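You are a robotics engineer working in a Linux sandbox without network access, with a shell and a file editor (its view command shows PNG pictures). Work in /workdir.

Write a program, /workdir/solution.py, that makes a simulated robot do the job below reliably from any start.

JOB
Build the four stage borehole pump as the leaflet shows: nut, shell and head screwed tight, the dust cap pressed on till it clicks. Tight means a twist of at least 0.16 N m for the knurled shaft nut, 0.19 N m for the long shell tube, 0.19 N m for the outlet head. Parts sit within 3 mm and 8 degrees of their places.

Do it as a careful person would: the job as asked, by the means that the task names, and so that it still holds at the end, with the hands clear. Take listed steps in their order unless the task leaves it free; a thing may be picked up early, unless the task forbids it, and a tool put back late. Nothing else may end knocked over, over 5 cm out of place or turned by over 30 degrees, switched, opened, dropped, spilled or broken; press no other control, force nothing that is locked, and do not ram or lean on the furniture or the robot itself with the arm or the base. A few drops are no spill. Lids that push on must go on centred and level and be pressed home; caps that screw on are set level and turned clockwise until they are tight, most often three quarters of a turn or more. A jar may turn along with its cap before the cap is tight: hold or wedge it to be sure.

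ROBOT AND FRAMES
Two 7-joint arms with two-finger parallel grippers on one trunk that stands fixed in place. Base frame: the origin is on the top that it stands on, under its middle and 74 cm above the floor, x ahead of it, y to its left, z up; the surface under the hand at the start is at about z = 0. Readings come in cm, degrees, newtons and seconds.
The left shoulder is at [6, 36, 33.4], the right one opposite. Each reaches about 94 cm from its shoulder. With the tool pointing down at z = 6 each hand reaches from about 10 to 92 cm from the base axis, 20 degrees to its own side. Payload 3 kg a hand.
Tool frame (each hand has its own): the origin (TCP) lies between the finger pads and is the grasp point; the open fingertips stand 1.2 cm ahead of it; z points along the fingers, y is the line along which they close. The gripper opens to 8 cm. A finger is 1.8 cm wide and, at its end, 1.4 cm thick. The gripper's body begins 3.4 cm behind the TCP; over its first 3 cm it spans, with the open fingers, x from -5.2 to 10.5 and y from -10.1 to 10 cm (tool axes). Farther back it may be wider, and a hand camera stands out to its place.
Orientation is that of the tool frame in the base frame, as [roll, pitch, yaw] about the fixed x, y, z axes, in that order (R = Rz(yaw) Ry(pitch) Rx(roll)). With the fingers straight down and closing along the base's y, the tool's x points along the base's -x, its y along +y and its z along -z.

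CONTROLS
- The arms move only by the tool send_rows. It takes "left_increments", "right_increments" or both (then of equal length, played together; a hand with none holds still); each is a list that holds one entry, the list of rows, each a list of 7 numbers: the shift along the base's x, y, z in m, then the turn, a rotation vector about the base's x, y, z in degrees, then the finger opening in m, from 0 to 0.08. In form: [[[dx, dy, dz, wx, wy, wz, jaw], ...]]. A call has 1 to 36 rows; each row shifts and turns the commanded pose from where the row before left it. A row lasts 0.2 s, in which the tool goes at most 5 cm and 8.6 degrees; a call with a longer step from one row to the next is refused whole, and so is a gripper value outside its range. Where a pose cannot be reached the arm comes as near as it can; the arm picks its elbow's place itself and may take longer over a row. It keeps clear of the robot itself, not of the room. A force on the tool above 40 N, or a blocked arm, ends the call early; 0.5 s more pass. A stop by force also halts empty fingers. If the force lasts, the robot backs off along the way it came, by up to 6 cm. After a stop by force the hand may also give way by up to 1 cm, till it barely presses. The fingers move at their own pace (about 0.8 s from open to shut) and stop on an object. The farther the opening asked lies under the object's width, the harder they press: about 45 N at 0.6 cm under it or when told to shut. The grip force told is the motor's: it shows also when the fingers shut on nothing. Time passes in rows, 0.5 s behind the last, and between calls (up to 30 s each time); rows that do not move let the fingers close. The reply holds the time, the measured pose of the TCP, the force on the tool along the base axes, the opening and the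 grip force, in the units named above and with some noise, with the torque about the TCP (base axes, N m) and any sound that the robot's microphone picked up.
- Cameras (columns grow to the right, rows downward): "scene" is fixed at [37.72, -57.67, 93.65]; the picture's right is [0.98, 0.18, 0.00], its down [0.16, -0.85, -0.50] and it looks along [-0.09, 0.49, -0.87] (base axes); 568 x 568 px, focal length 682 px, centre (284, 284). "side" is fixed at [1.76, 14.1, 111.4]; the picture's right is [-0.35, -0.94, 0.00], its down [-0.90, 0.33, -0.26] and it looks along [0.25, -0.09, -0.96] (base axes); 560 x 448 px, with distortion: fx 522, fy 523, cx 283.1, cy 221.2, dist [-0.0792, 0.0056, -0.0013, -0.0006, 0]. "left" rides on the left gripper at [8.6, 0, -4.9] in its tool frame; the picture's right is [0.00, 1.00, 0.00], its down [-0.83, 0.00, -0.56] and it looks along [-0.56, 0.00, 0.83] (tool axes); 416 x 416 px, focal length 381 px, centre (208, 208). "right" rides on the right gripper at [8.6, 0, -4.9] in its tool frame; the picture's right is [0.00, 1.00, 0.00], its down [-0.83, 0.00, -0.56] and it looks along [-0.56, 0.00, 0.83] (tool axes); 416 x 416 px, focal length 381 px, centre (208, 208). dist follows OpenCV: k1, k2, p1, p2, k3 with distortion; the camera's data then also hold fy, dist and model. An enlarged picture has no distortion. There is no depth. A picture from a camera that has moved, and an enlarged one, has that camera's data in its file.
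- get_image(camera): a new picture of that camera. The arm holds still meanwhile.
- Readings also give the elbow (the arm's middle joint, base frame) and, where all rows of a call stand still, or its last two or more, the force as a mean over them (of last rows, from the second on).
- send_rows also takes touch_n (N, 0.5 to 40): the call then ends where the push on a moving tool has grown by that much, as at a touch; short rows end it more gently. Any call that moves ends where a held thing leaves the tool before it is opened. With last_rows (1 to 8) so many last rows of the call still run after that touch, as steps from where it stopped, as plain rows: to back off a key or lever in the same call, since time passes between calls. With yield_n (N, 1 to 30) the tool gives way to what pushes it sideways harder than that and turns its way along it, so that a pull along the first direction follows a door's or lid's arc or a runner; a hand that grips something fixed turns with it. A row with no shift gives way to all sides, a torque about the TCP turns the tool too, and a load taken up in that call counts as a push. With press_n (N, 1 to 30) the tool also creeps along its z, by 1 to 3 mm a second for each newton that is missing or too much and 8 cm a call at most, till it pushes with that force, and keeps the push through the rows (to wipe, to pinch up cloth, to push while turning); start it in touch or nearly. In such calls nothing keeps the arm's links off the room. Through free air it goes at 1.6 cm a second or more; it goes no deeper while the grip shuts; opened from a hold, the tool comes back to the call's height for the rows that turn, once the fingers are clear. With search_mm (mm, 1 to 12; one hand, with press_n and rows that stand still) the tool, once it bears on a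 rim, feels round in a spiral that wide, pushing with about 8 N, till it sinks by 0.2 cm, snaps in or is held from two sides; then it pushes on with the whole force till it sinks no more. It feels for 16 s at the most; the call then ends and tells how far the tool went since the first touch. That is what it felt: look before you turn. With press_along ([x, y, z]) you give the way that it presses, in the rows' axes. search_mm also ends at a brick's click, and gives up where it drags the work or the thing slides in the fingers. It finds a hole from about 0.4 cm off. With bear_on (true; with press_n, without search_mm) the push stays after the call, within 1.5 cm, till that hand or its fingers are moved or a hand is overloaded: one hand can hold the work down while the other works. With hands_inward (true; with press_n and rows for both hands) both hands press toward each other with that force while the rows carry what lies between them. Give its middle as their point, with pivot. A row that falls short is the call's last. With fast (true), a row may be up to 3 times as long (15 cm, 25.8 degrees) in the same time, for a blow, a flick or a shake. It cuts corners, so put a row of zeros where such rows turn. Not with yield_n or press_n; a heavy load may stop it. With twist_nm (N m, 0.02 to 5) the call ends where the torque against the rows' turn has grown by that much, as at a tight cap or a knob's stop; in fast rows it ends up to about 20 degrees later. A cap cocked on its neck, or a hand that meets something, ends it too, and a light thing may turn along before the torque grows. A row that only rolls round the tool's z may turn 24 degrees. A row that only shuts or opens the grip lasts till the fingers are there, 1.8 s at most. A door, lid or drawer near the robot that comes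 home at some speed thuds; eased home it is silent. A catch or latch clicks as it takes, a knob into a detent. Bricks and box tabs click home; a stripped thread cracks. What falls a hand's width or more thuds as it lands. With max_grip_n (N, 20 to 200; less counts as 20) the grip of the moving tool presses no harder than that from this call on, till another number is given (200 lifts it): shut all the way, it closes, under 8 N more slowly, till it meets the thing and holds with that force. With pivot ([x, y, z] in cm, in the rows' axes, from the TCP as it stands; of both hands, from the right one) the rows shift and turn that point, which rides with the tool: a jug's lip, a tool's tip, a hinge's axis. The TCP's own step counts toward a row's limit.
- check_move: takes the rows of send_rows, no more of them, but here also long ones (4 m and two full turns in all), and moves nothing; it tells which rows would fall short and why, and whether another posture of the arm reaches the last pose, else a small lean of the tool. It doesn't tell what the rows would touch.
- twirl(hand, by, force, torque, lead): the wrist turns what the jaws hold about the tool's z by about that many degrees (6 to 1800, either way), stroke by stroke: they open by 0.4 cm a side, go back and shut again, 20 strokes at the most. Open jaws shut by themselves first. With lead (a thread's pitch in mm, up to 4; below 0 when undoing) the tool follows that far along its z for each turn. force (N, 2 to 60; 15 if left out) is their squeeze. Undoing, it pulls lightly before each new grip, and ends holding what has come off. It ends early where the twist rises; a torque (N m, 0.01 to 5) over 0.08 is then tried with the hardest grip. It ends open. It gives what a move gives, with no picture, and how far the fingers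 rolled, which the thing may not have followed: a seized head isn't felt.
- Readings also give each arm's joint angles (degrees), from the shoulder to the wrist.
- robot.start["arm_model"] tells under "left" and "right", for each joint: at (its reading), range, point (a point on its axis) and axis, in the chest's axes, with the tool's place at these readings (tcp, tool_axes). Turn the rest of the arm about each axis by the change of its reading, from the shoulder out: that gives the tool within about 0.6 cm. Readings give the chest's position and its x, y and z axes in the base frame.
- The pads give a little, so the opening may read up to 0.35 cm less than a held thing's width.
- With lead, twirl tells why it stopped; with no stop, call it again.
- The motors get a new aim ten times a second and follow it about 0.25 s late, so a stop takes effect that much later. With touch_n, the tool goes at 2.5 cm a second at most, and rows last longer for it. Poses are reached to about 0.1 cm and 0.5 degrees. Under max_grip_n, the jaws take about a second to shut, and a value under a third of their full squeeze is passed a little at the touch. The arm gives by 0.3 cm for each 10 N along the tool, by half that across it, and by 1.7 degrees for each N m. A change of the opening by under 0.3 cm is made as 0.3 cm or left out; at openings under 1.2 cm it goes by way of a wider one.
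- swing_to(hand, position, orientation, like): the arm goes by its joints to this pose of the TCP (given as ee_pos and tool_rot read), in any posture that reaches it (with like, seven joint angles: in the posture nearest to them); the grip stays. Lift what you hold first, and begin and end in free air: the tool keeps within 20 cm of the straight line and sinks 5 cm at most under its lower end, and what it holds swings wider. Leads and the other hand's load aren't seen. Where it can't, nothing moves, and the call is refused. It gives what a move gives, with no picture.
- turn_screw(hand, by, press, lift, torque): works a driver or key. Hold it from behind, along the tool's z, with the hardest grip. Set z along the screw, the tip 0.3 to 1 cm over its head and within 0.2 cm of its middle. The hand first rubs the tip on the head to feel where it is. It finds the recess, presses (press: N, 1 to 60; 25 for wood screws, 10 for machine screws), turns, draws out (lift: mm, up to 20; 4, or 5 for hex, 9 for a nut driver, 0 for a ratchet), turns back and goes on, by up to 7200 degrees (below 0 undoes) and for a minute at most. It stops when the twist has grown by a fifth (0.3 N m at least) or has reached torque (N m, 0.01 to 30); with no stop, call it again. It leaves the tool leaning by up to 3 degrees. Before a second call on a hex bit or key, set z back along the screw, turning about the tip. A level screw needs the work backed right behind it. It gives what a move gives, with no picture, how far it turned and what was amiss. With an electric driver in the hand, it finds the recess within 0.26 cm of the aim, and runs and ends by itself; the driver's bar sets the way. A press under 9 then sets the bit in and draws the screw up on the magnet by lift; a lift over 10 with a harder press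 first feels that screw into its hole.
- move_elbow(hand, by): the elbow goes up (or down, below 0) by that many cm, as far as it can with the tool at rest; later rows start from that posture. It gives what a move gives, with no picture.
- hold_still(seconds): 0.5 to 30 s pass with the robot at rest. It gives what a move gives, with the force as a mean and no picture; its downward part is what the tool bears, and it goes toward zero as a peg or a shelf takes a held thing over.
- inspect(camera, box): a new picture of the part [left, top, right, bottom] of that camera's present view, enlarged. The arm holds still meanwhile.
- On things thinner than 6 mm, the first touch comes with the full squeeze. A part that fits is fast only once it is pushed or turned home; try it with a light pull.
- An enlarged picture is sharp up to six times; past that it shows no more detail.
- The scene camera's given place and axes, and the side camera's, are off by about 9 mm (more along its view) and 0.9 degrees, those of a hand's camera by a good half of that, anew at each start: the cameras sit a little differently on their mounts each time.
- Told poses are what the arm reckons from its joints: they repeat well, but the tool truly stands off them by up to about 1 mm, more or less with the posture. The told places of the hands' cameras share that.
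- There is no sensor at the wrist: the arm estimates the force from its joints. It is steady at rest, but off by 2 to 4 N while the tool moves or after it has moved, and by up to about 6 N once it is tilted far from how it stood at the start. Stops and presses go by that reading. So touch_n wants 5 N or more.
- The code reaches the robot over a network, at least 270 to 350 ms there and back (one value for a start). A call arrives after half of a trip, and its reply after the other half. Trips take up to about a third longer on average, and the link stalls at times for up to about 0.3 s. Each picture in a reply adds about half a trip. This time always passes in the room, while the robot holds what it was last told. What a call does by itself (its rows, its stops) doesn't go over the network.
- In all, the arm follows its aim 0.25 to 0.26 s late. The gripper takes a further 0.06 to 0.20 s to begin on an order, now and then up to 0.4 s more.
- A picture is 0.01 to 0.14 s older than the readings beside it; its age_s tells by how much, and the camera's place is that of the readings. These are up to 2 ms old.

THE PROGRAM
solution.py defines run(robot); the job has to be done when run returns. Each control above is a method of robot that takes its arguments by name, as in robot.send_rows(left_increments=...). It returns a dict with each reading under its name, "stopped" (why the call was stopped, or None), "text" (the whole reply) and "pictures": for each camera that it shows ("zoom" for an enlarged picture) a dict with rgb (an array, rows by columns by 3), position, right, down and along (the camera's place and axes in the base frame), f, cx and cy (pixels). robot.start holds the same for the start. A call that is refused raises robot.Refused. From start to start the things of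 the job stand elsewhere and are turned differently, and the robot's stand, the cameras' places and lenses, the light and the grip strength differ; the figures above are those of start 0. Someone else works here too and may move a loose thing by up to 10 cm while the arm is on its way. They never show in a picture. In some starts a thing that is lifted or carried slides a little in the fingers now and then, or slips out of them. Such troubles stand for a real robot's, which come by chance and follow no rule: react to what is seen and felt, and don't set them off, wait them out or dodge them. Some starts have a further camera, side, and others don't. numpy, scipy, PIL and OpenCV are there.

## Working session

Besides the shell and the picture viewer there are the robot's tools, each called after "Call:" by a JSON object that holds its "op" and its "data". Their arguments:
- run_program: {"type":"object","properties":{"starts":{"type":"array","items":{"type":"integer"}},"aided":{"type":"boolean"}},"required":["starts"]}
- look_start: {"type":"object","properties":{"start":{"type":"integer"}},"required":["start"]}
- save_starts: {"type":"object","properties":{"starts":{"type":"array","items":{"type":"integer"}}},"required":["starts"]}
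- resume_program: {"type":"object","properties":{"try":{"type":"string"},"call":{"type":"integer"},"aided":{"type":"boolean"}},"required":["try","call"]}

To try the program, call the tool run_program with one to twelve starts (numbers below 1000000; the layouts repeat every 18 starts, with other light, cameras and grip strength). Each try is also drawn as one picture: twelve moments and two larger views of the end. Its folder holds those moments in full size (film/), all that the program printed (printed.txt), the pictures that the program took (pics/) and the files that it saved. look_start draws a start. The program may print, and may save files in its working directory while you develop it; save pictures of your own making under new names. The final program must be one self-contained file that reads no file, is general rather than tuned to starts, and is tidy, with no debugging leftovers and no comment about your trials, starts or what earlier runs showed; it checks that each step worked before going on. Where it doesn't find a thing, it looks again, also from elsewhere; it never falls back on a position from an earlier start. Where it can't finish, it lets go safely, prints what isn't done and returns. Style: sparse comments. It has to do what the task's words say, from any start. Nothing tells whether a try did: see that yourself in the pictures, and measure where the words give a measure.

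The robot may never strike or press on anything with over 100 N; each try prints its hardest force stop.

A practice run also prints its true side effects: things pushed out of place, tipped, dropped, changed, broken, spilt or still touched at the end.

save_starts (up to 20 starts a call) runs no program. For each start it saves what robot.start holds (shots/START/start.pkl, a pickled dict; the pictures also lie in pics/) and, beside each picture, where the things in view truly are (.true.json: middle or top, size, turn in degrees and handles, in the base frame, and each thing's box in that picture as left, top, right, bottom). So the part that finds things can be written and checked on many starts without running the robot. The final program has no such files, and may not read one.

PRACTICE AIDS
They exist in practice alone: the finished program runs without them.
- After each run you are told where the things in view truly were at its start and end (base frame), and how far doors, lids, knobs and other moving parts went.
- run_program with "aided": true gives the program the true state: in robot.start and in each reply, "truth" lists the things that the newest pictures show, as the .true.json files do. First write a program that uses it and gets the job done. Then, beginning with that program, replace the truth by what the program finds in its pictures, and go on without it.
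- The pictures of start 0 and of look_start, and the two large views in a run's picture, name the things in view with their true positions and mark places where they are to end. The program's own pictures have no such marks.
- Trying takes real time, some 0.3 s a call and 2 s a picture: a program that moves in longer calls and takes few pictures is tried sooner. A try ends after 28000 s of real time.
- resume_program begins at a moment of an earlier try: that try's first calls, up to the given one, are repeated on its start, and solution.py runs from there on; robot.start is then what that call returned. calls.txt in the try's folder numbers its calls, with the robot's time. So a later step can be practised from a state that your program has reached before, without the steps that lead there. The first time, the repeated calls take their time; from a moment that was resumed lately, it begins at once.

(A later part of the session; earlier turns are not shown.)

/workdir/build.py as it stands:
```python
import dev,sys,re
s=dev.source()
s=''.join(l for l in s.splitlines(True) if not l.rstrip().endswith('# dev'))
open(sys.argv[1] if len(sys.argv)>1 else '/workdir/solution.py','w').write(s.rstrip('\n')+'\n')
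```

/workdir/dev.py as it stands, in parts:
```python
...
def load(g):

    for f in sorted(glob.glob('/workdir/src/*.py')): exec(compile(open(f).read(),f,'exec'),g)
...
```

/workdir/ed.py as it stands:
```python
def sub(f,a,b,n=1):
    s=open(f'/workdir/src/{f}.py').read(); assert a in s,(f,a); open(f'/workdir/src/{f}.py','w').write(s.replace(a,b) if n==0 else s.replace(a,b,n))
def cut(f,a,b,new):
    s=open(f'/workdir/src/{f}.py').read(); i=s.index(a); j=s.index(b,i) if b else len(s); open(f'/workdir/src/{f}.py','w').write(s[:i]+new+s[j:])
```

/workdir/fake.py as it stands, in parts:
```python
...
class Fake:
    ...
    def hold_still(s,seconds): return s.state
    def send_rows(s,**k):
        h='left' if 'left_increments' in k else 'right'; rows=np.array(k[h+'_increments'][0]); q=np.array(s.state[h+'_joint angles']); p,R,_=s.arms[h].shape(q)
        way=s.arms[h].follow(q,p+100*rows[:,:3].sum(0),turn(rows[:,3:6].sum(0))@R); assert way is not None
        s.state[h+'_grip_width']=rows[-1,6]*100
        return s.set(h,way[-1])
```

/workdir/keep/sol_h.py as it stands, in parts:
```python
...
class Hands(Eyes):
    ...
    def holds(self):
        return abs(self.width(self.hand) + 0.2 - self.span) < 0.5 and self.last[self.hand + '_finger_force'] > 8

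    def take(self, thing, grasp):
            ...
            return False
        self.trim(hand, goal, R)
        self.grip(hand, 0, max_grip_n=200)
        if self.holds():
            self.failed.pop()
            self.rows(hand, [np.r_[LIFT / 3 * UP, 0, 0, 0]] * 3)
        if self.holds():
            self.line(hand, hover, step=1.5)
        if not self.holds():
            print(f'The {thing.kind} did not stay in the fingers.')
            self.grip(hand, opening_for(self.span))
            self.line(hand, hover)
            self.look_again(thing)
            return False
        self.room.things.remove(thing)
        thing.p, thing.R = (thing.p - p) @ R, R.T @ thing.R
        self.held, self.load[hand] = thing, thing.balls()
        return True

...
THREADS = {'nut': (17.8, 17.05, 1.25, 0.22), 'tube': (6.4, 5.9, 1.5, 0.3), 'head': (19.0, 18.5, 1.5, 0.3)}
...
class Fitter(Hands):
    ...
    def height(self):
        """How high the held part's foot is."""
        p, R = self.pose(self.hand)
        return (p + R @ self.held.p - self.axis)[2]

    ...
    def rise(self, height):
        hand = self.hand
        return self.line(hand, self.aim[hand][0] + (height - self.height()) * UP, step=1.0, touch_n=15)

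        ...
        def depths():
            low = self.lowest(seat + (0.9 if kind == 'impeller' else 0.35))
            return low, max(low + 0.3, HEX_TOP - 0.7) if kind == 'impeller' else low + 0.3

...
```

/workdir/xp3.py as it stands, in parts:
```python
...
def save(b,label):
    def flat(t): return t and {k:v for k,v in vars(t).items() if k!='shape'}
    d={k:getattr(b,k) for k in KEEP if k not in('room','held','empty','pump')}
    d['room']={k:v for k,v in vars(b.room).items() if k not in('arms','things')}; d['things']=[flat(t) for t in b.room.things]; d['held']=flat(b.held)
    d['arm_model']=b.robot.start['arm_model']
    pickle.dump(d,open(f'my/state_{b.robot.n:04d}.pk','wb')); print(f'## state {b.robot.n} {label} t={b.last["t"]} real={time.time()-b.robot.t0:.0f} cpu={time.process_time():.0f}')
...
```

View /workdir/runs/074_start290/film.png

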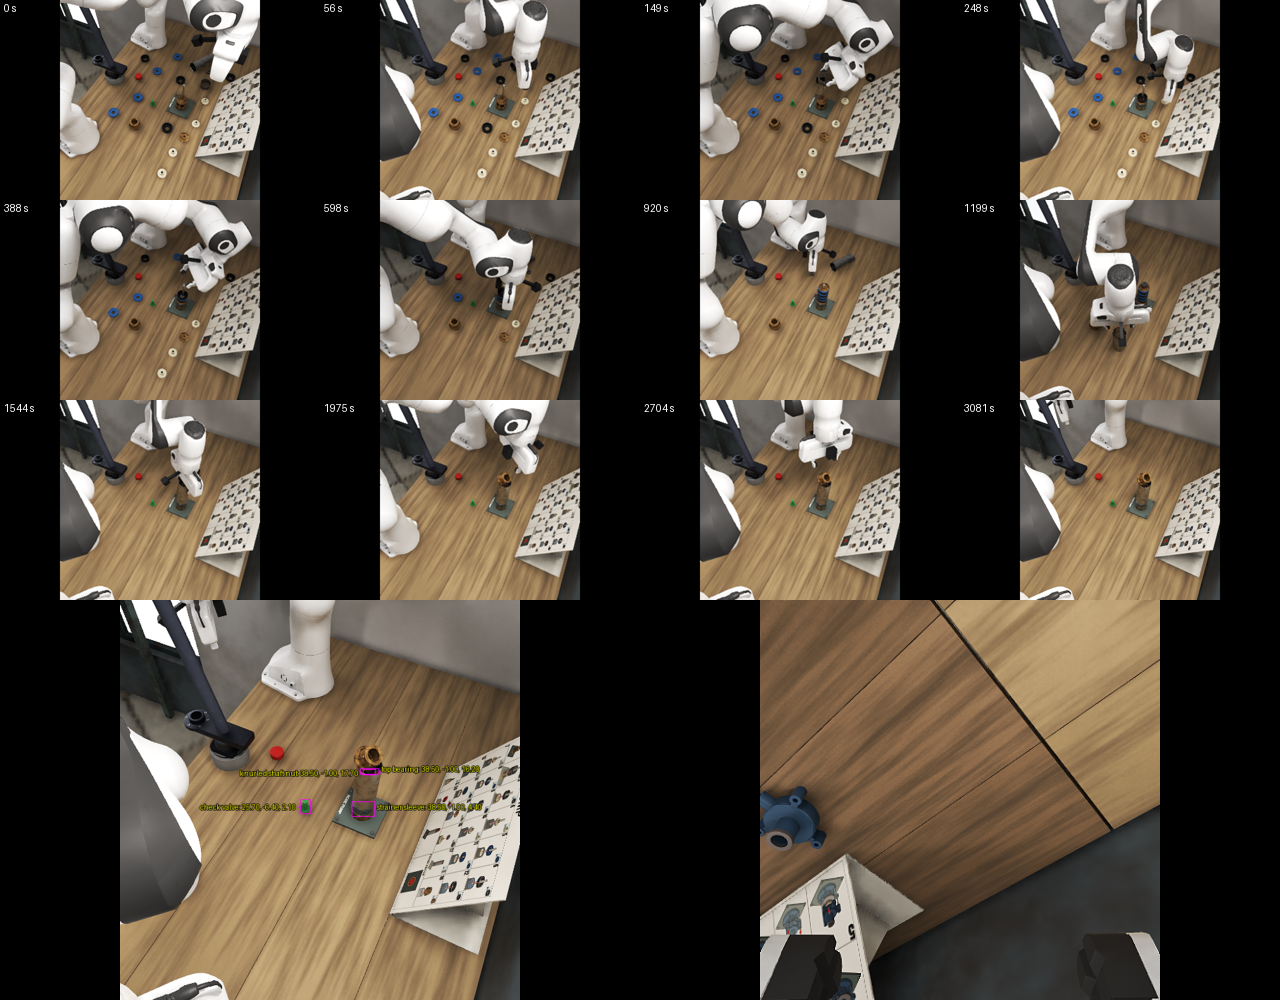

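View /tmp/ends.png

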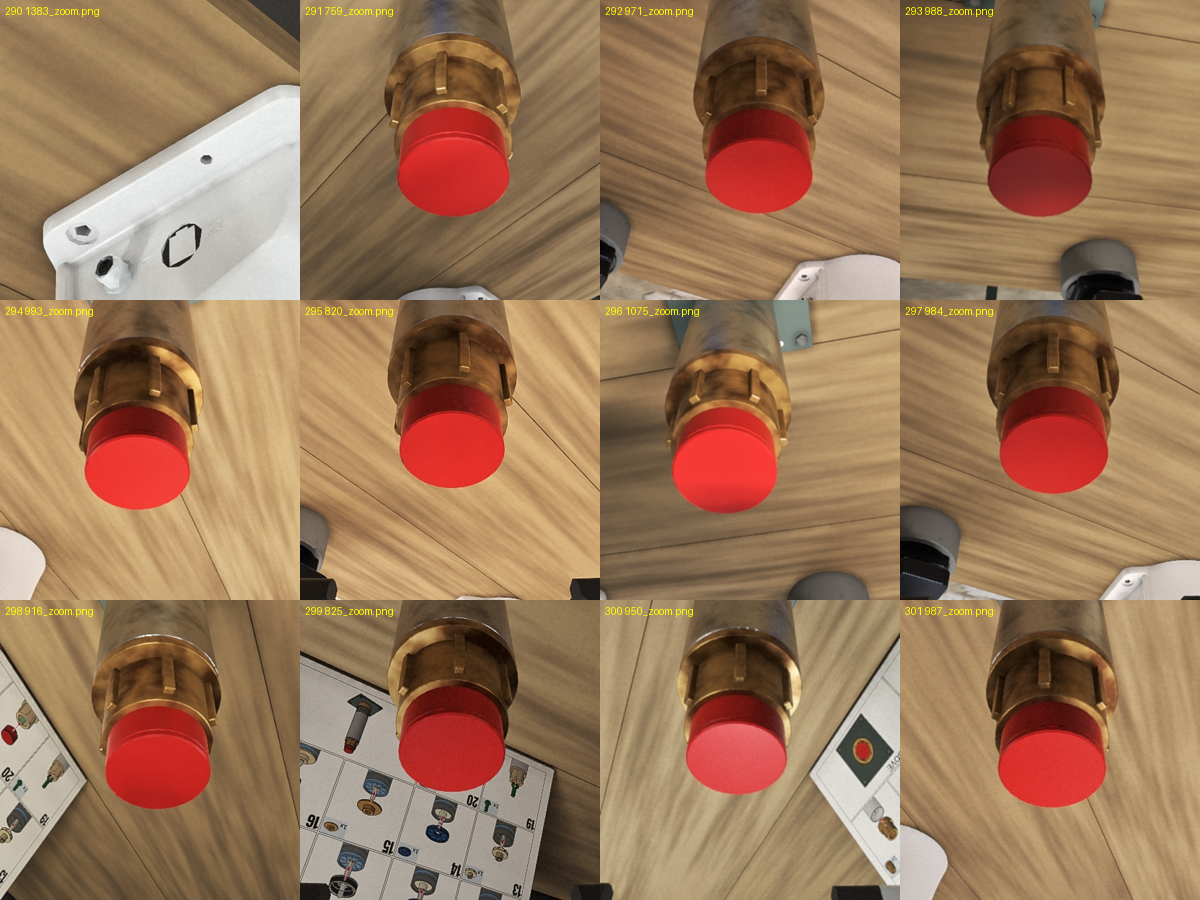

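```bash
cd /workdir && awk '$2>1840 && $2<2010' runs/074_start290/calls.txt | awk '{printf "%s:%s:%s ", $1,$2,$4}'; echo; ls runs/074_start290/pics | sort -n | grep png | tail -150 | head -60 | tr '\n' ' '; echo; awk '$2>1380 && $2<1470' runs/074_start293/calls.txt | awk '{printf "%s:%s:%s ", $1,$2,$4}'
```

```text
787:1875.2:twirl 788:1876.5:send_rows 789:1877.8:send_rows 790:1879.7:send_rows 791:1881.0:send_rows 792:1882.3:send_rows 793:1883.6:send_rows 794:1884.9:send_rows 795:1886.0:send_rows 796:1888.1:send_rows 797:1890.0:swing_to 798:1891.5:hold_still 799:1891.9:inspect 800:1895.1:swing_to 801:1896.4:hold_still 802:1896.8:inspect 803:1899.5:send_rows 804:1901.9:swing_to 805:1903.3:hold_still 806:1903.7:inspect 807:1904.3:check_move 808:1907.8:send_rows 809:1909.4:send_rows 810:1910.5:send_rows 811:1912.5:send_rows 812:1913.9:send_rows 813:1915.8:send_rows 814:1918.5:swing_to 815:1919.9:send_rows 816:1921.4:hold_still 817:1921.8:get_image 818:1923.7:send_rows 819:1924.7:send_rows 820:1926.4:send_rows 821:1927.5:send_rows 822:1929.0:send_rows 823:1930.0:send_rows 824:1935.8:send_rows 825:1937.2:send_rows 826:1938.6:hold_still 827:1939.0:get_image 828:1940.8:send_rows 829:1941.9:send_rows 830:1943.5:send_rows 831:1944.7:send_rows 832:1946.0:send_rows 833:1947.1:send_rows 834:1952.7:send_rows 835:1954.1:send_rows 836:1955.5:hold_still 837:1956.0:get_image 838:1958.8:send_rows 839:1960.2:hold_still 840:1960.6:get_image 841:1963.5:send_rows 842:1964.9:send_rows 843:1966.2:send_rows 844:1967.3:send_rows 845:1969.1:send_rows 846:1970.5:hold_still 847:1970.8:inspect 848:1973.7:swing_to 849:1975.1:hold_still 850:1975.5:inspect 851:1979.6:send_rows 852:1981.0:hold_still 853:1981.4:get_image 854:1987.2:send_rows 855:1988.5:hold_still 856:1988.9:inspect 857:1991.9:swing_to 858:1993.3:hold_still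 859:1993.6:inspect 860:1997.9:send_rows 861:1999.2:hold_still 862:1999.7:inspect 863:2003.4:swing_to 864:2005.5:send_rows 865:2006.8:hold_still 866:2007.3:inspect 
682_zoom.png 691_left.png 697_left.png 705_zoom.png 718_left.png 726_left.png 731_left.png 758_left.png 763_left.png 772_zoom.png 780_left.png 783_left.png 796_zoom.png 808_left.png 812_left.png 825_zoom.png 840_right.png 862_zoom.png 865_zoom.png 869_zoom.png 880_right.png 890_right.png 900_right.png 903_right.png 910_zoom.png 914_zoom.png 917_right.png 920_zoom.png 923_zoom.png 926_zoom.png 930_zoom.png 934_left.png 937_zoom.png 940_zoom.png 943_zoom.png 946_zoom.png 950_right.png 953_zoom.png 957_zoom.png 964_left.png 967_zoom.png 970_zoom.png 974_zoom.png 978_zoom.png 983_right.png 987_left.png 990_zoom.png 994_zoom.png 998_zoom.png 1002_zoom.png 1006_left.png 1010_right.png 1014_right.png 1017_zoom.png 1020_zoom.png 1023_right.png 1026_right.png 1029_zoom.png 1032_zoom.png 1036_left.png 
642:1398.4:twirl 643:1399.6:send_rows 644:1400.9:send_rows 645:1402.6:send_rows 646:1403.9:send_rows 647:1405.1:send_rows 648:1406.4:send_rows 649:1407.6:send_rows 650:1408.8:send_rows 651:1410.1:send_rows 652:1411.1:send_rows 653:1413.3:send_rows 654:1415.3:send_rows 655:1416.6:hold_still 656:1417.0:inspect 657:1420.2:swing_to 658:1421.6:hold_still 659:1421.9:inspect 660:1424.1:send_rows 661:1428.3:swing_to 662:1429.8:send_rows 663:1431.1:hold_still 664:1431.4:inspect 665:1432.0:check_move 666:1435.4:send_rows 667:1437.1:send_rows 668:1438.1:send_rows 669:1439.4:send_rows 670:1440.9:send_rows 671:1442.7:send_rows 672:1444.8:swing_to 673:1446.4:send_rows 674:1447.7:hold_still 675:1448.1:get_image 676:1449.8:send_rows 677:1450.9:send_rows 678:1453.3:send_rows 679:1454.3:send_rows 680:1456.2:send_rows 681:1457.6:hold_still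 682:1457.9:get_image 683:1460.8:send_rows 684:1463.2:swing_to 685:1464.5:hold_still 686:1464.9:get_image 687:1467.8:send_rows 
```

```bash
cd /workdir && cat > /tmp/m.py <<'EOF'
from PIL import Image, ImageDraw
import sys
d=sys.argv[1]; fs=sys.argv[2:]
W=400; n=4
sheet=Image.new('RGB',(W*n,W*((len(fs)+n-1)//n)))
for i,f in enumerate(fs):
    im=Image.open(f'/workdir/runs/{d}/pics/{f}.png').convert('RGB').resize((W,W))
    ImageDraw.Draw(im).text((5,5),f,fill=(255,255,0)); sheet.paste(im,((i%n)*W,(i//n)*W))
sheet.save('/tmp/m.png')
EOF
python3 /tmp/m.py 074_start290 862_zoom 865_zoom 869_zoom 880_right 890_right 900_right 903_right 910_zoom 914_zoom 917_right 920_zoom 923_zoom; for f in 880_right 890_right 900_right 903_right; do python3 -c "
import json;d=json.load(open('/workdir/runs/074_start290/pics/$f.json'));print({k:v for k,v in d.items() if k in('position','along','down')})"; done
```

```text
{'position': [46.51, -4.03, 29.39], 'down': [-0.7784, 0.2791, 0.5624], 'along': [-0.5287, 0.1916, -0.8269]}
{'position': [46.43, -4.08, 27.4], 'down': [-0.781, 0.2927, 0.5517], 'along': [-0.5162, 0.1946, -0.834]}
{'position': [46.48, -4.07, 27.44], 'down': [-0.7819, 0.2899, 0.5519], 'along': [-0.5176, 0.1914, -0.8339]}
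{'position': [46.66, -4.17, 27.46], 'down': [-0.7834, 0.265, 0.5622], 'along': [-0.5245, 0.2035, -0.8267]}
```

View /tmp/m.png

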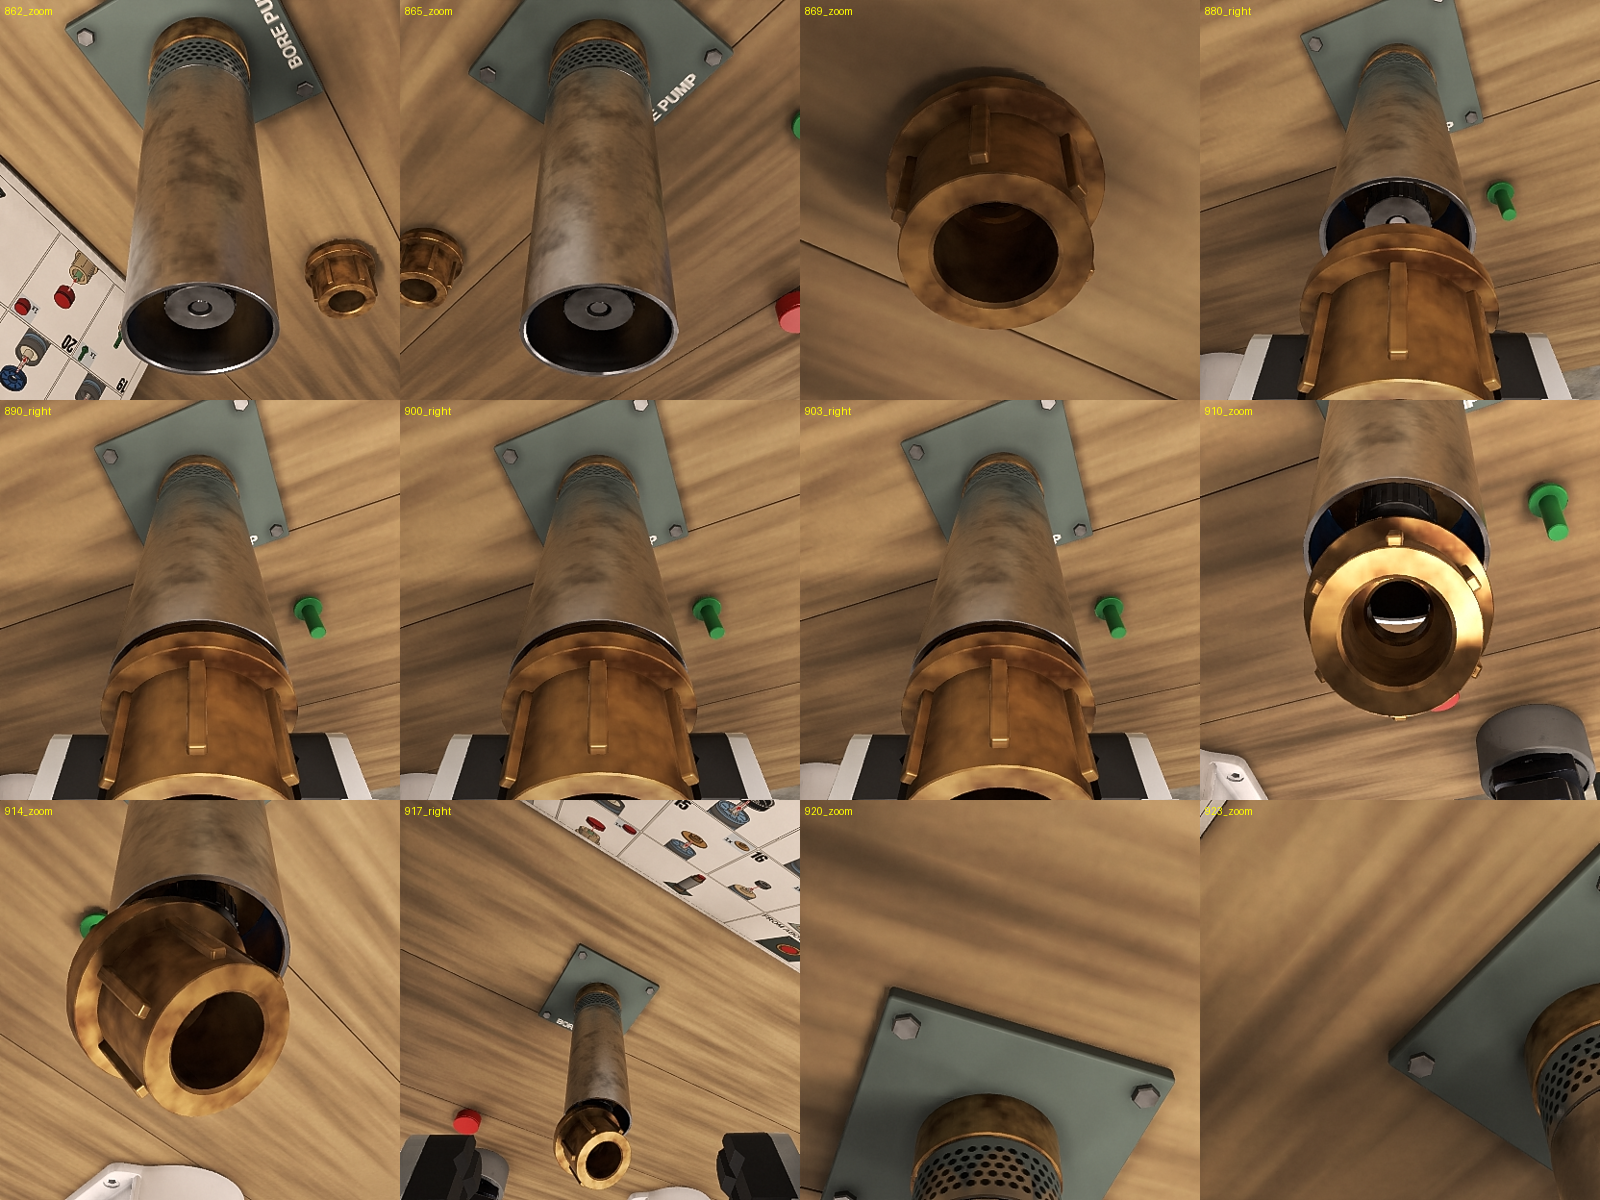

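```bash
cd /workdir && cat > solution.py <<'EOF'
import numpy as np
def show(tag, r):
    print('--', tag, np.round(r['right_ee_pos'], 2), np.round(r['right_tool_rot'], 1), 'F', r['right_contact_force'], 'T', r['right_wrist_torque'],
          'w', r['right_grip_width'], '|', r['stopped'])
    for l in r['text'].splitlines():
        if not l.startswith(('left', 'right', 'chest', 't:', 'stopped')):
            print('     ', l[:300])
    for t in r.get('truth') or []:
        if any(k in t['name'] for k in ('head', 'tube')):
            print('     TRUE', {k: v for k, v in t.items() if k not in ('box', 'boxes', 'size')})
def run(robot):
    def rows(rs, jaw=0.0, **k):
        return robot.send_rows(right_increments=[[[*r, jaw] for r in rs]], **k)
    show('start', robot.start)
    show('pic', robot.get_image(camera='right'))
    show('scene', robot.get_image(camera='scene'))
    show('still', robot.hold_still(seconds=1))
    show('rise', rows([[0, 0, 0.007, 0, 0, 0]] * 3, touch_n=15))
    show('still', robot.hold_still(seconds=1))
    show('pic', robot.get_image(camera='right'))
    show('sink', rows([[0, 0, -0.0025, 0, 0, 0]] * 8, touch_n=7))
    show('open', rows([[0] * 6], jaw=0.046))
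    show('pic', robot.get_image(camera='right'))
    show('twirl', robot.twirl(hand='right', by=1080, force=20, torque=0.3, lead=1.5))
    show('pic', robot.get_image(camera='right'))
EOF
grep -n "^GRIPS" -A4 src/*.py | cut -c1-220; grep -n "'head'" src/e_parts.py src/d_fit.py | cut -c1-260
```

```text
src/e_parts.py:36:GRIPS = {'sleeve': (5.4, 1.4), 'bowl': (4.92, 0.35), 'impeller': (1.6, 0.75), 'diffuser': (4.92, 0.2), 'bearing': (2.2, 0.68),
src/e_parts.py-37-         'nut': (2.46, 0.2), 'tube': (5.48, TUBE_LENGTH - 2.6), 'head': (4.5, 2.0), 'valve': (1.2, 3.1), 'cap': (3.7, 0.8)}
src/e_parts.py-38-# The width and the height at which a part is taken that does not stand upright, and the tilts at which it may lie.
src/e_parts.py-39-WAISTS = {'sleeve': (5.4, 1.4, 90), 'bowl': (4.92, 0.9, 90, 180), 'impeller': (3.7, 0.3, 90, 131, 180), 'nut': (2.46, 0.6, 90),
src/e_parts.py-40-          'diffuser': (4.92, 0.6, 90, 180), 'bearing': (4.7, 0.35, 144, 180), 'tube': (5.48, TUBE_LENGTH - 1.4, 90),
src/e_parts.py:30:    'head': Shape([(0.88, 0), (2.48, 0), (2.48, 0.8), (2.74, 0.8), (2.74, 1.36), (2.1, 1.36), (2.1, 4.2), (1.46, 4.2), (1.35, 4.1),
src/e_parts.py:37:         'nut': (2.46, 0.2), 'tube': (5.48, TUBE_LENGTH - 2.6), 'head': (4.5, 2.0), 'valve': (1.2, 3.1), 'cap': (3.7, 0.8)}
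src/e_parts.py:41:          'head': (5.48, 1.1, 103, 180), 'valve': (1.2, 2.9, 100), 'cap': (3.7, 1.3, 90, 180)}
```

```bash
cd /workdir && sed -i 's/jaw=0.046/jaw=0.057/' solution.py && python3 -m py_compile solution.py && echo ok
```

```text
ok
```

Call:
{"op": "resume_program", "data": {"try": "074_start290", "call": 824, "aided": true}}

```text
start 290: the program crashed; ended at 1936 s after 1 calls; force stops 0; side effects: bp head is still touched; picture: runs/075_start290/film.png
truly, at the start (base frame, cm): strainer sleeve middle [45.0, 16.4, 1.4], turned -25.0 degrees; stage bowl middle [37.5, -15.0, 0.8], turned -173.0 degrees; stage impeller middle [48.2, 7.1, 0.9], turned -45.0 degrees; diffuser plate middle [18.1, 14.0, 0.5], turned -101.0 degrees; stage bowl middle [32.1, 13.7, 0.8], turned -161.0 degrees; stage impeller middle [44.6, -24.3, 0.9], turned 128.0 degrees; diffuser plate middle [23.9, 29.0, 0.5], turned 62.0 degrees; stage bowl middle [7.7, 19.4, 0.8], turned 169.0 degrees; stage impeller middle [48.6, -6.8, 0.9], turned 140.0 degrees; diffuser plate middle [10.8, -18.8, 0.5], turned -47.0 degrees; stage bowl middle [55.5, 27.2, 0.8], turned 91.0 degrees; stage impeller middle [44.2, -34.3, 0.9], turned 6.0 degrees; diffuser plate middle [17.1, -5.9, 0.5], turned 138.0 degrees; top bearing middle [46.3, -15.7, 0.7], turned 139.0 degrees; check valve middle [25.7, -6.4, 2.1], turned -83.0 degrees; knurled shaft nut middle [43.7, 26.2, 0.6], turned -17.0 degrees
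truly, at the end (base frame, cm): strainer sleeve middle [38.5, -1.0, 4.4], turned -105.0 degrees; stage bowl middle [38.5, -1.0, 7.6], turned -153.0 degrees; stage impeller middle [38.5, -1.0, 8.2], turned -90.0 degrees; diffuser plate middle [38.5, -1.0, 8.7], turned -81.0 degrees; stage bowl middle [38.5, -1.0, 9.8], turned -171.0 degrees; stage impeller middle [38.5, -1.0, 10.4], turned 151.0 degrees; diffuser plate middle [38.5, -0.9, 13.0], turned 91.0 degrees; stage bowl middle [38.5, -1.0, 11.9], turned -131.0 degrees; stage impeller middle [38.5, -1.0, 14.7], turned 151.0 degrees; diffuser plate middle [38.5, -1.0, 10.8], turned -87.0 degrees; stage bowl middle [38.5, -1.0, 14.1], turned 41.0 degrees; stage impeller middle [38.5, -1.0, 12.6], turned 31.0 degrees; diffuser plate middle [38.5, -1.0, 15.2], turned -150.0 degrees; top bearing middle [38.5, -1.0, 16.2], turned 99.0 degrees; check valve middle [25.7, -6.4, 2.1], turned -83.0 degrees; knurled shaft nut middle [38.5, -1.0, 17.7], turned -85.0 degrees
-- start [38.42 -1.   22.42] [180.   -0.7 -20.6] F [0.7, 1.7, -3.9] T [-0.03, 0.03, 0.0] w 4.2 | stopped in row 2 (right hand): it sank and bears again, or is held from two sides; the commanded pose is now the measured one
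      the right tool went since the first touch: [-0.01, -0.01, 0.0]
Traceback (most recent call last):
  File "solution.py", line 15, in run
    show('pic', robot.get_image(camera='right'))
    ~~~~^^^^^^^^^^^^^^^^^^^^^^^^^^^^^^^^^^^^^^^^
  File "solution.py", line 3, in show
    print('--', tag, np.round(r['right_ee_pos'], 2), np.round(r['right_tool_rot'], 1), 'F', r['right_contact_force'], 'T', r['right_wrist_torque'],
                              ~^^^^^^^^^^^^^^^^
KeyError: 'right_ee_pos'
```

```bash
cd /workdir && python3 - <<'EOF'
s=open('solution.py').read()
s=s.replace("    print('--', tag, np.round","    if 'right_ee_pos' in r: print('--', tag, np.round").replace("    for l in r['text'].splitlines():","    for l in r['text'].splitlines()[:0 if tag in ('pic', 'scene') else 99]:")
open('solution.py','w').write(s)
EOF
python3 -m py_compile solution.py
```

```text
(no output)
```

Call:
{"op": "resume_program", "data": {"try": "074_start290", "call": 824, "aided": true}}

```text
start 290: the program ran to its end; ended at 2014 s after 11 calls; force stops 0; side effects: none; picture: runs/076_start290/film.png
truly, at the start (base frame, cm): strainer sleeve middle [45.0, 16.4, 1.4], turned -25.0 degrees; stage bowl middle [37.5, -15.0, 0.8], turned -173.0 degrees; stage impeller middle [48.2, 7.1, 0.9], turned -45.0 degrees; diffuser plate middle [18.1, 14.0, 0.5], turned -101.0 degrees; stage bowl middle [32.1, 13.7, 0.8], turned -161.0 degrees; stage impeller middle [44.6, -24.3, 0.9], turned 128.0 degrees; diffuser plate middle [23.9, 29.0, 0.5], turned 62.0 degrees; stage bowl middle [7.7, 19.4, 0.8], turned 169.0 degrees; stage impeller middle [48.6, -6.8, 0.9], turned 140.0 degrees; diffuser plate middle [10.8, -18.8, 0.5], turned -47.0 degrees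; stage bowl middle [55.5, 27.2, 0.8], turned 91.0 degrees; stage impeller middle [44.2, -34.3, 0.9], turned 6.0 degrees; diffuser plate middle [17.1, -5.9, 0.5], turned 138.0 degrees; top bearing middle [46.3, -15.7, 0.7], turned 139.0 degrees; check valve middle [25.7, -6.4, 2.1], turned -83.0 degrees; knurled shaft nut middle [43.7, 26.2, 0.6], turned -17.0 degrees
truly, at the end (base frame, cm): strainer sleeve middle [38.5, -1.0, 4.4], turned -105.0 degrees; check valve middle [25.7, -6.4, 2.1], turned -83.0 degrees; long shell tube middle [38.5, -1.0, 12.6], turned 42.0 degrees; outlet head middle [38.5, -1.0, 20.6], turned -20.0 degrees; dust cap middle [11.0, 5.7, 1.1], turned 128.0 degrees; leaflet middle [63.4, -1.0, 13.3], turned -90.0 degrees
'name': 'long shell tube', 'centre': [38.5, -1.0, 12.6], 'yaw': 42.0, 'tilt': 0, 'foot_top_z': [5.9, 19.3]}
     TRUE {'name': 'outlet head', 'centre': [38.5, -1.0, 21.1], 'yaw': -19.0, 'tilt': 0, 'foot_top_z': [19.0, 23.2]}
-- still [38.42 -1.01 22.44] [180.   -0.8 -20.6] F [0.7, 1.0, -4.6] T [-0.1, -0.06, 0.02] w 4.2 | None
     TRUE {'name': 'long shell tube', 'centre': [38.5, -1.0, 12.6], 'yaw': 42.0, 'tilt': 0, 'foot_top_z': [5.9, 19.3]}
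     TRUE {'name': 'outlet head', 'centre': [38.5, -1.0, 21.1], 'yaw': -19.0, 'tilt': 0, 'foot_top_z': [19.0, 23.2]}
     TRUE {'name': 'long shell tube', 'centre': [38.5, -1.0, 12.6], 'yaw': 42.0, 'tilt': 0, 'foot_top_z': [5.9, 19.3]}
     TRUE {'name': 'outlet head', 'centre': [38.5, -1.0, 21.1], 'yaw': -19.0, 'tilt': 0, 'foot_top_z': [19.0, 23.2]}
-- sink [38.43 -1.   22.4 ] [-180.    -0.7  -20.6] F [0.9, 1.6, -2.7] T [-0.19, 0.03, 0.0] w 4.2 | stopped in row 3 (right hand): the force on the tool changed by as much as was asked; the commanded pose now lies on the row's line, as far along as the tool got
     TRUE {'name': 'long shell tube', 'centre': [38.5, -1.0, 12.6], 'yaw': 42.0, 'tilt': 0, 'foot_top_z': [5.9, 19.3]}
     TRUE {'name': 'outlet head', 'centre': [38.5, -1.0, 21.1], 'yaw': -19.0, 'tilt': 0, 'foot_top_z': [19.0, 23.2]}
-- open [38.44 -1.   22.41] [-180.    -0.7  -20.6] F [1.3, 1.6, -0.1] T [-0.18, 0.03, -0.01] w 5.7 | None
     TRUE {'name': 'long shell tube', 'centre': [38.5, -1.0, 12.6], 'yaw': 42.0, 'tilt': 0, 'foot_top_z': [5.9, 19.3]}
     TRUE {'name': 'outlet head', 'centre': [38.5, -1.0, 21.1], 'yaw': -19.0, 'tilt': 0, 'foot_top_z': [19.0, 23.2]}
     TRUE {'name': 'long shell tube', 'centre': [38.5, -1.0, 12.6], 'yaw': 42.0, 'tilt': 0, 'foot_top_z': [5.9, 19.3]}
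     TRUE {'name': 'outlet head', 'centre': [38.5, -1.0, 21.1], 'yaw': -19.0, 'tilt': 0, 'foot_top_z': [19.0, 23.2]}
-- twirl [38.43 -0.94 22.01] [-179.9    1.3  159.3] F [2.2, 0.3, -0.5] T [0.12, 0.19, -0.07] w 6.39 | None
      fingers rolled: 1080.0
      strokes: 7
     TRUE {'name': 'long shell tube', 'centre': [38.5, -1.0, 12.6], 'yaw': 42.0, 'tilt': 0, 'foot_top_z': [5.9, 19.3]}
     TRUE {'name': 'outlet head', 'centre': [38.5, -1.0, 20.6], 'yaw': -20.0, 'tilt': 0, 'foot_top_z': [18.5, 22.7]}
     TRUE {'name': 'long shell tube', 'centre': [38.5, -1.0, 12.6], 'yaw': 42.0, 'tilt': 0, 'foot_top_z': [5.9, 19.3]}
     TRUE {'name': 'outlet head', 'centre': [38.5, -1.0, 20.6], 'yaw': -20.0, 'tilt': 0, 'foot_top_z': [18.5, 22.7]}
```

```bash
cd /workdir && cp solution.py keep/head_probe.py && cp keep/sol_h.py solution.py
```

```text
(no output)
```

```bash
cd /workdir && grep -v TRUE runs/076_start290/printed.txt | cut -c1-230; grep -rh "sunk head" runs/*/my/log.txt | awk '{print $6}' | sort -n | uniq -c | tr '\n' ' '; echo; grep -rh "sunk tube" runs/*/my/log.txt | awk '{print $6}' | sort -n | uniq -c | tail -40 | tr '\n' ' '; echo;  grep -rh "sunk nut" runs/*/my/log.txt | awk '{print $6}' | sort -n | uniq -c | tr '\n' ' '; echo; grep -rh "in hand head" runs/*/my/log.txt | tail -8
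```

```text
-- start [38.42 -1.   22.42] [180.   -0.7 -20.6] F [0.7, 1.7, -3.9] T [-0.03, 0.03, 0.0] w 4.2 | stopped in row 2 (right hand): it sank and bears again, or is held from two sides; the commanded pose is now the measured one
      the right tool went since the first touch: [-0.01, -0.01, 0.0]
-- still [38.42 -1.   22.42] [180.   -0.7 -20.6] F [0.7, 1.2, -3.9] T [-0.01, 0.02, 0.0] w 4.2 | None
-- rise [38.41 -1.02 22.42] [180.   -0.7 -20.6] F [0.7, 0.8, -4.6] T [-0.09, -0.05, 0.02] w 4.2 | stopped in row 2 (right hand): the force on the tool changed by as much as was asked; the commanded pose now lies on the row's line,
-- still [38.42 -1.01 22.44] [180.   -0.8 -20.6] F [0.7, 1.0, -4.6] T [-0.1, -0.06, 0.02] w 4.2 | None
-- sink [38.43 -1.   22.4 ] [-180.    -0.7  -20.6] F [0.9, 1.6, -2.7] T [-0.19, 0.03, 0.0] w 4.2 | stopped in row 3 (right hand): the force on the tool changed by as much as was asked; the commanded pose now lies on the row's line
-- open [38.44 -1.   22.41] [-180.    -0.7  -20.6] F [1.3, 1.6, -0.1] T [-0.18, 0.03, -0.01] w 5.7 | None
-- twirl [38.43 -0.94 22.01] [-179.9    1.3  159.3] F [2.2, 0.3, -0.5] T [0.12, 0.19, -0.07] w 6.39 | None
      fingers rolled: 1080.0
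      strokes: 7
      1 18.58       3 18.6       1 18.61       4 18.62       3 18.63       1 18.64       1 18.65       1 18.66       5 18.67       2 18.69       4 19.06       3 19.08       1 19.09       1 19.1       1 19.11       3 19.12       4 19.13       5 19.14       2 19.15       4 19.16       1 19.17       3 19.18       3 19.19       1 19.21       2 19.23       1 19.26       1 19.28       1 19.29       1 19.3       1 19.31       2 19.33       1 19.36       1 19.38       1 19.39       2 19.4       1 19.44       1 19.46       1 19.64       1 19.69 
      1 6.27       1 6.29       1 6.3       2 6.33       1 6.34       3 6.35       1 6.36       5 6.37       2 6.38       2 6.39       2 6.4       3 6.41       3 6.42       5 6.43       6 6.44       2 6.45       3 6.46       4 6.47       5 6.48       3 6.49       1 6.5       1 6.52       2 6.53       1 6.54       1 6.57       2 7.76       2 7.78 
      1 17.83       2 17.85       1 17.86       3 17.87       3 17.88       4 17.89       6 17.9       6 17.91       1 17.92       4 17.93       2 17.94       3 17.95       2 17.97       1 18.04       1 18.09       1 18.1 
in hand head [ 0.01 -0.   -0.02  0.05 -0.97 -0.01] 0.61
in hand head [ 0.02 -0.01 -0.02  0.05 -0.59  0.01] 0.63
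in hand head [ 0.02  0.02 -0.1  -0.04 -1.11  1.1 ] 0.61
in hand head [-0.05 -0.01 -0.09 -0.13 -0.09  1.98] 0.59
in hand head [ 0.    0.08 -0.31 -0.45 -3.03  2.89] 0.69
in hand head [ 0.02 -0.01 -0.02  0.31 -0.11 -5.71] 0.6
in hand head [ 0.01  0.04 -0.19 -0.28 -0.51  2.26] 0.58
in hand head [-0.05 -0.03  0.1   0.15  0.22 -2.59] 0.6
```

```bash
cd /workdir && for d in runs/074_*; do echo "$d $(stat -c %y $(ls -tr $d/pics/* | head -1) | cut -c12-19) $(stat -c %y $d/film.png | cut -c12-19) $(wc -l < $d/calls.txt)"; done
cat > /tmp/e.py <<'EOF'
from ed import *
sub('j_job', """                    if not self.holds():
                        break
                    self.rise(top)
""", """                    if not self.holds():
                        break
                    # A screw part that resists being lifted has caught in its thread.
                    if self.rise(top) and self.holds() and kind in THREADS and self.height() < depths()[1] + 0.5:
                        return True
""")
EOF
python3 - < /tmp/e.py && python3 build.py && python3 -m py_compile solution.py && awk 'length>140' solution.py | wc -l; diff keep/sol_h.py solution.py; cp solution.py keep/sol_i.py
```

```text
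runs/074_start290 00:00:00 00:00:00 1311
runs/074_start291 00:00:00 00:00:00 702
runs/074_start292 00:00:00 00:00:00 909
runs/074_start293 00:00:00 00:00:00 922
runs/074_start294 00:00:00 00:00:00 929
runs/074_start295 00:00:00 00:00:00 761
runs/074_start296 00:00:00 00:00:00 1005
runs/074_start297 00:00:00 00:00:00 918
runs/074_start298 00:00:00 00:00:00 853
runs/074_start299 00:00:00 00:00:00 768
runs/074_start300 00:00:00 00:00:00 885
runs/074_start301 00:00:00 00:00:00 922
0
1854c1854,1856
<                     self.rise(top)
---
>                     # A screw part that resists being lifted has caught in its thread.
>                     if self.rise(top) and self.holds() and kind in THREADS and self.height() < depths()[1] + 0.5:
>                         return True
```

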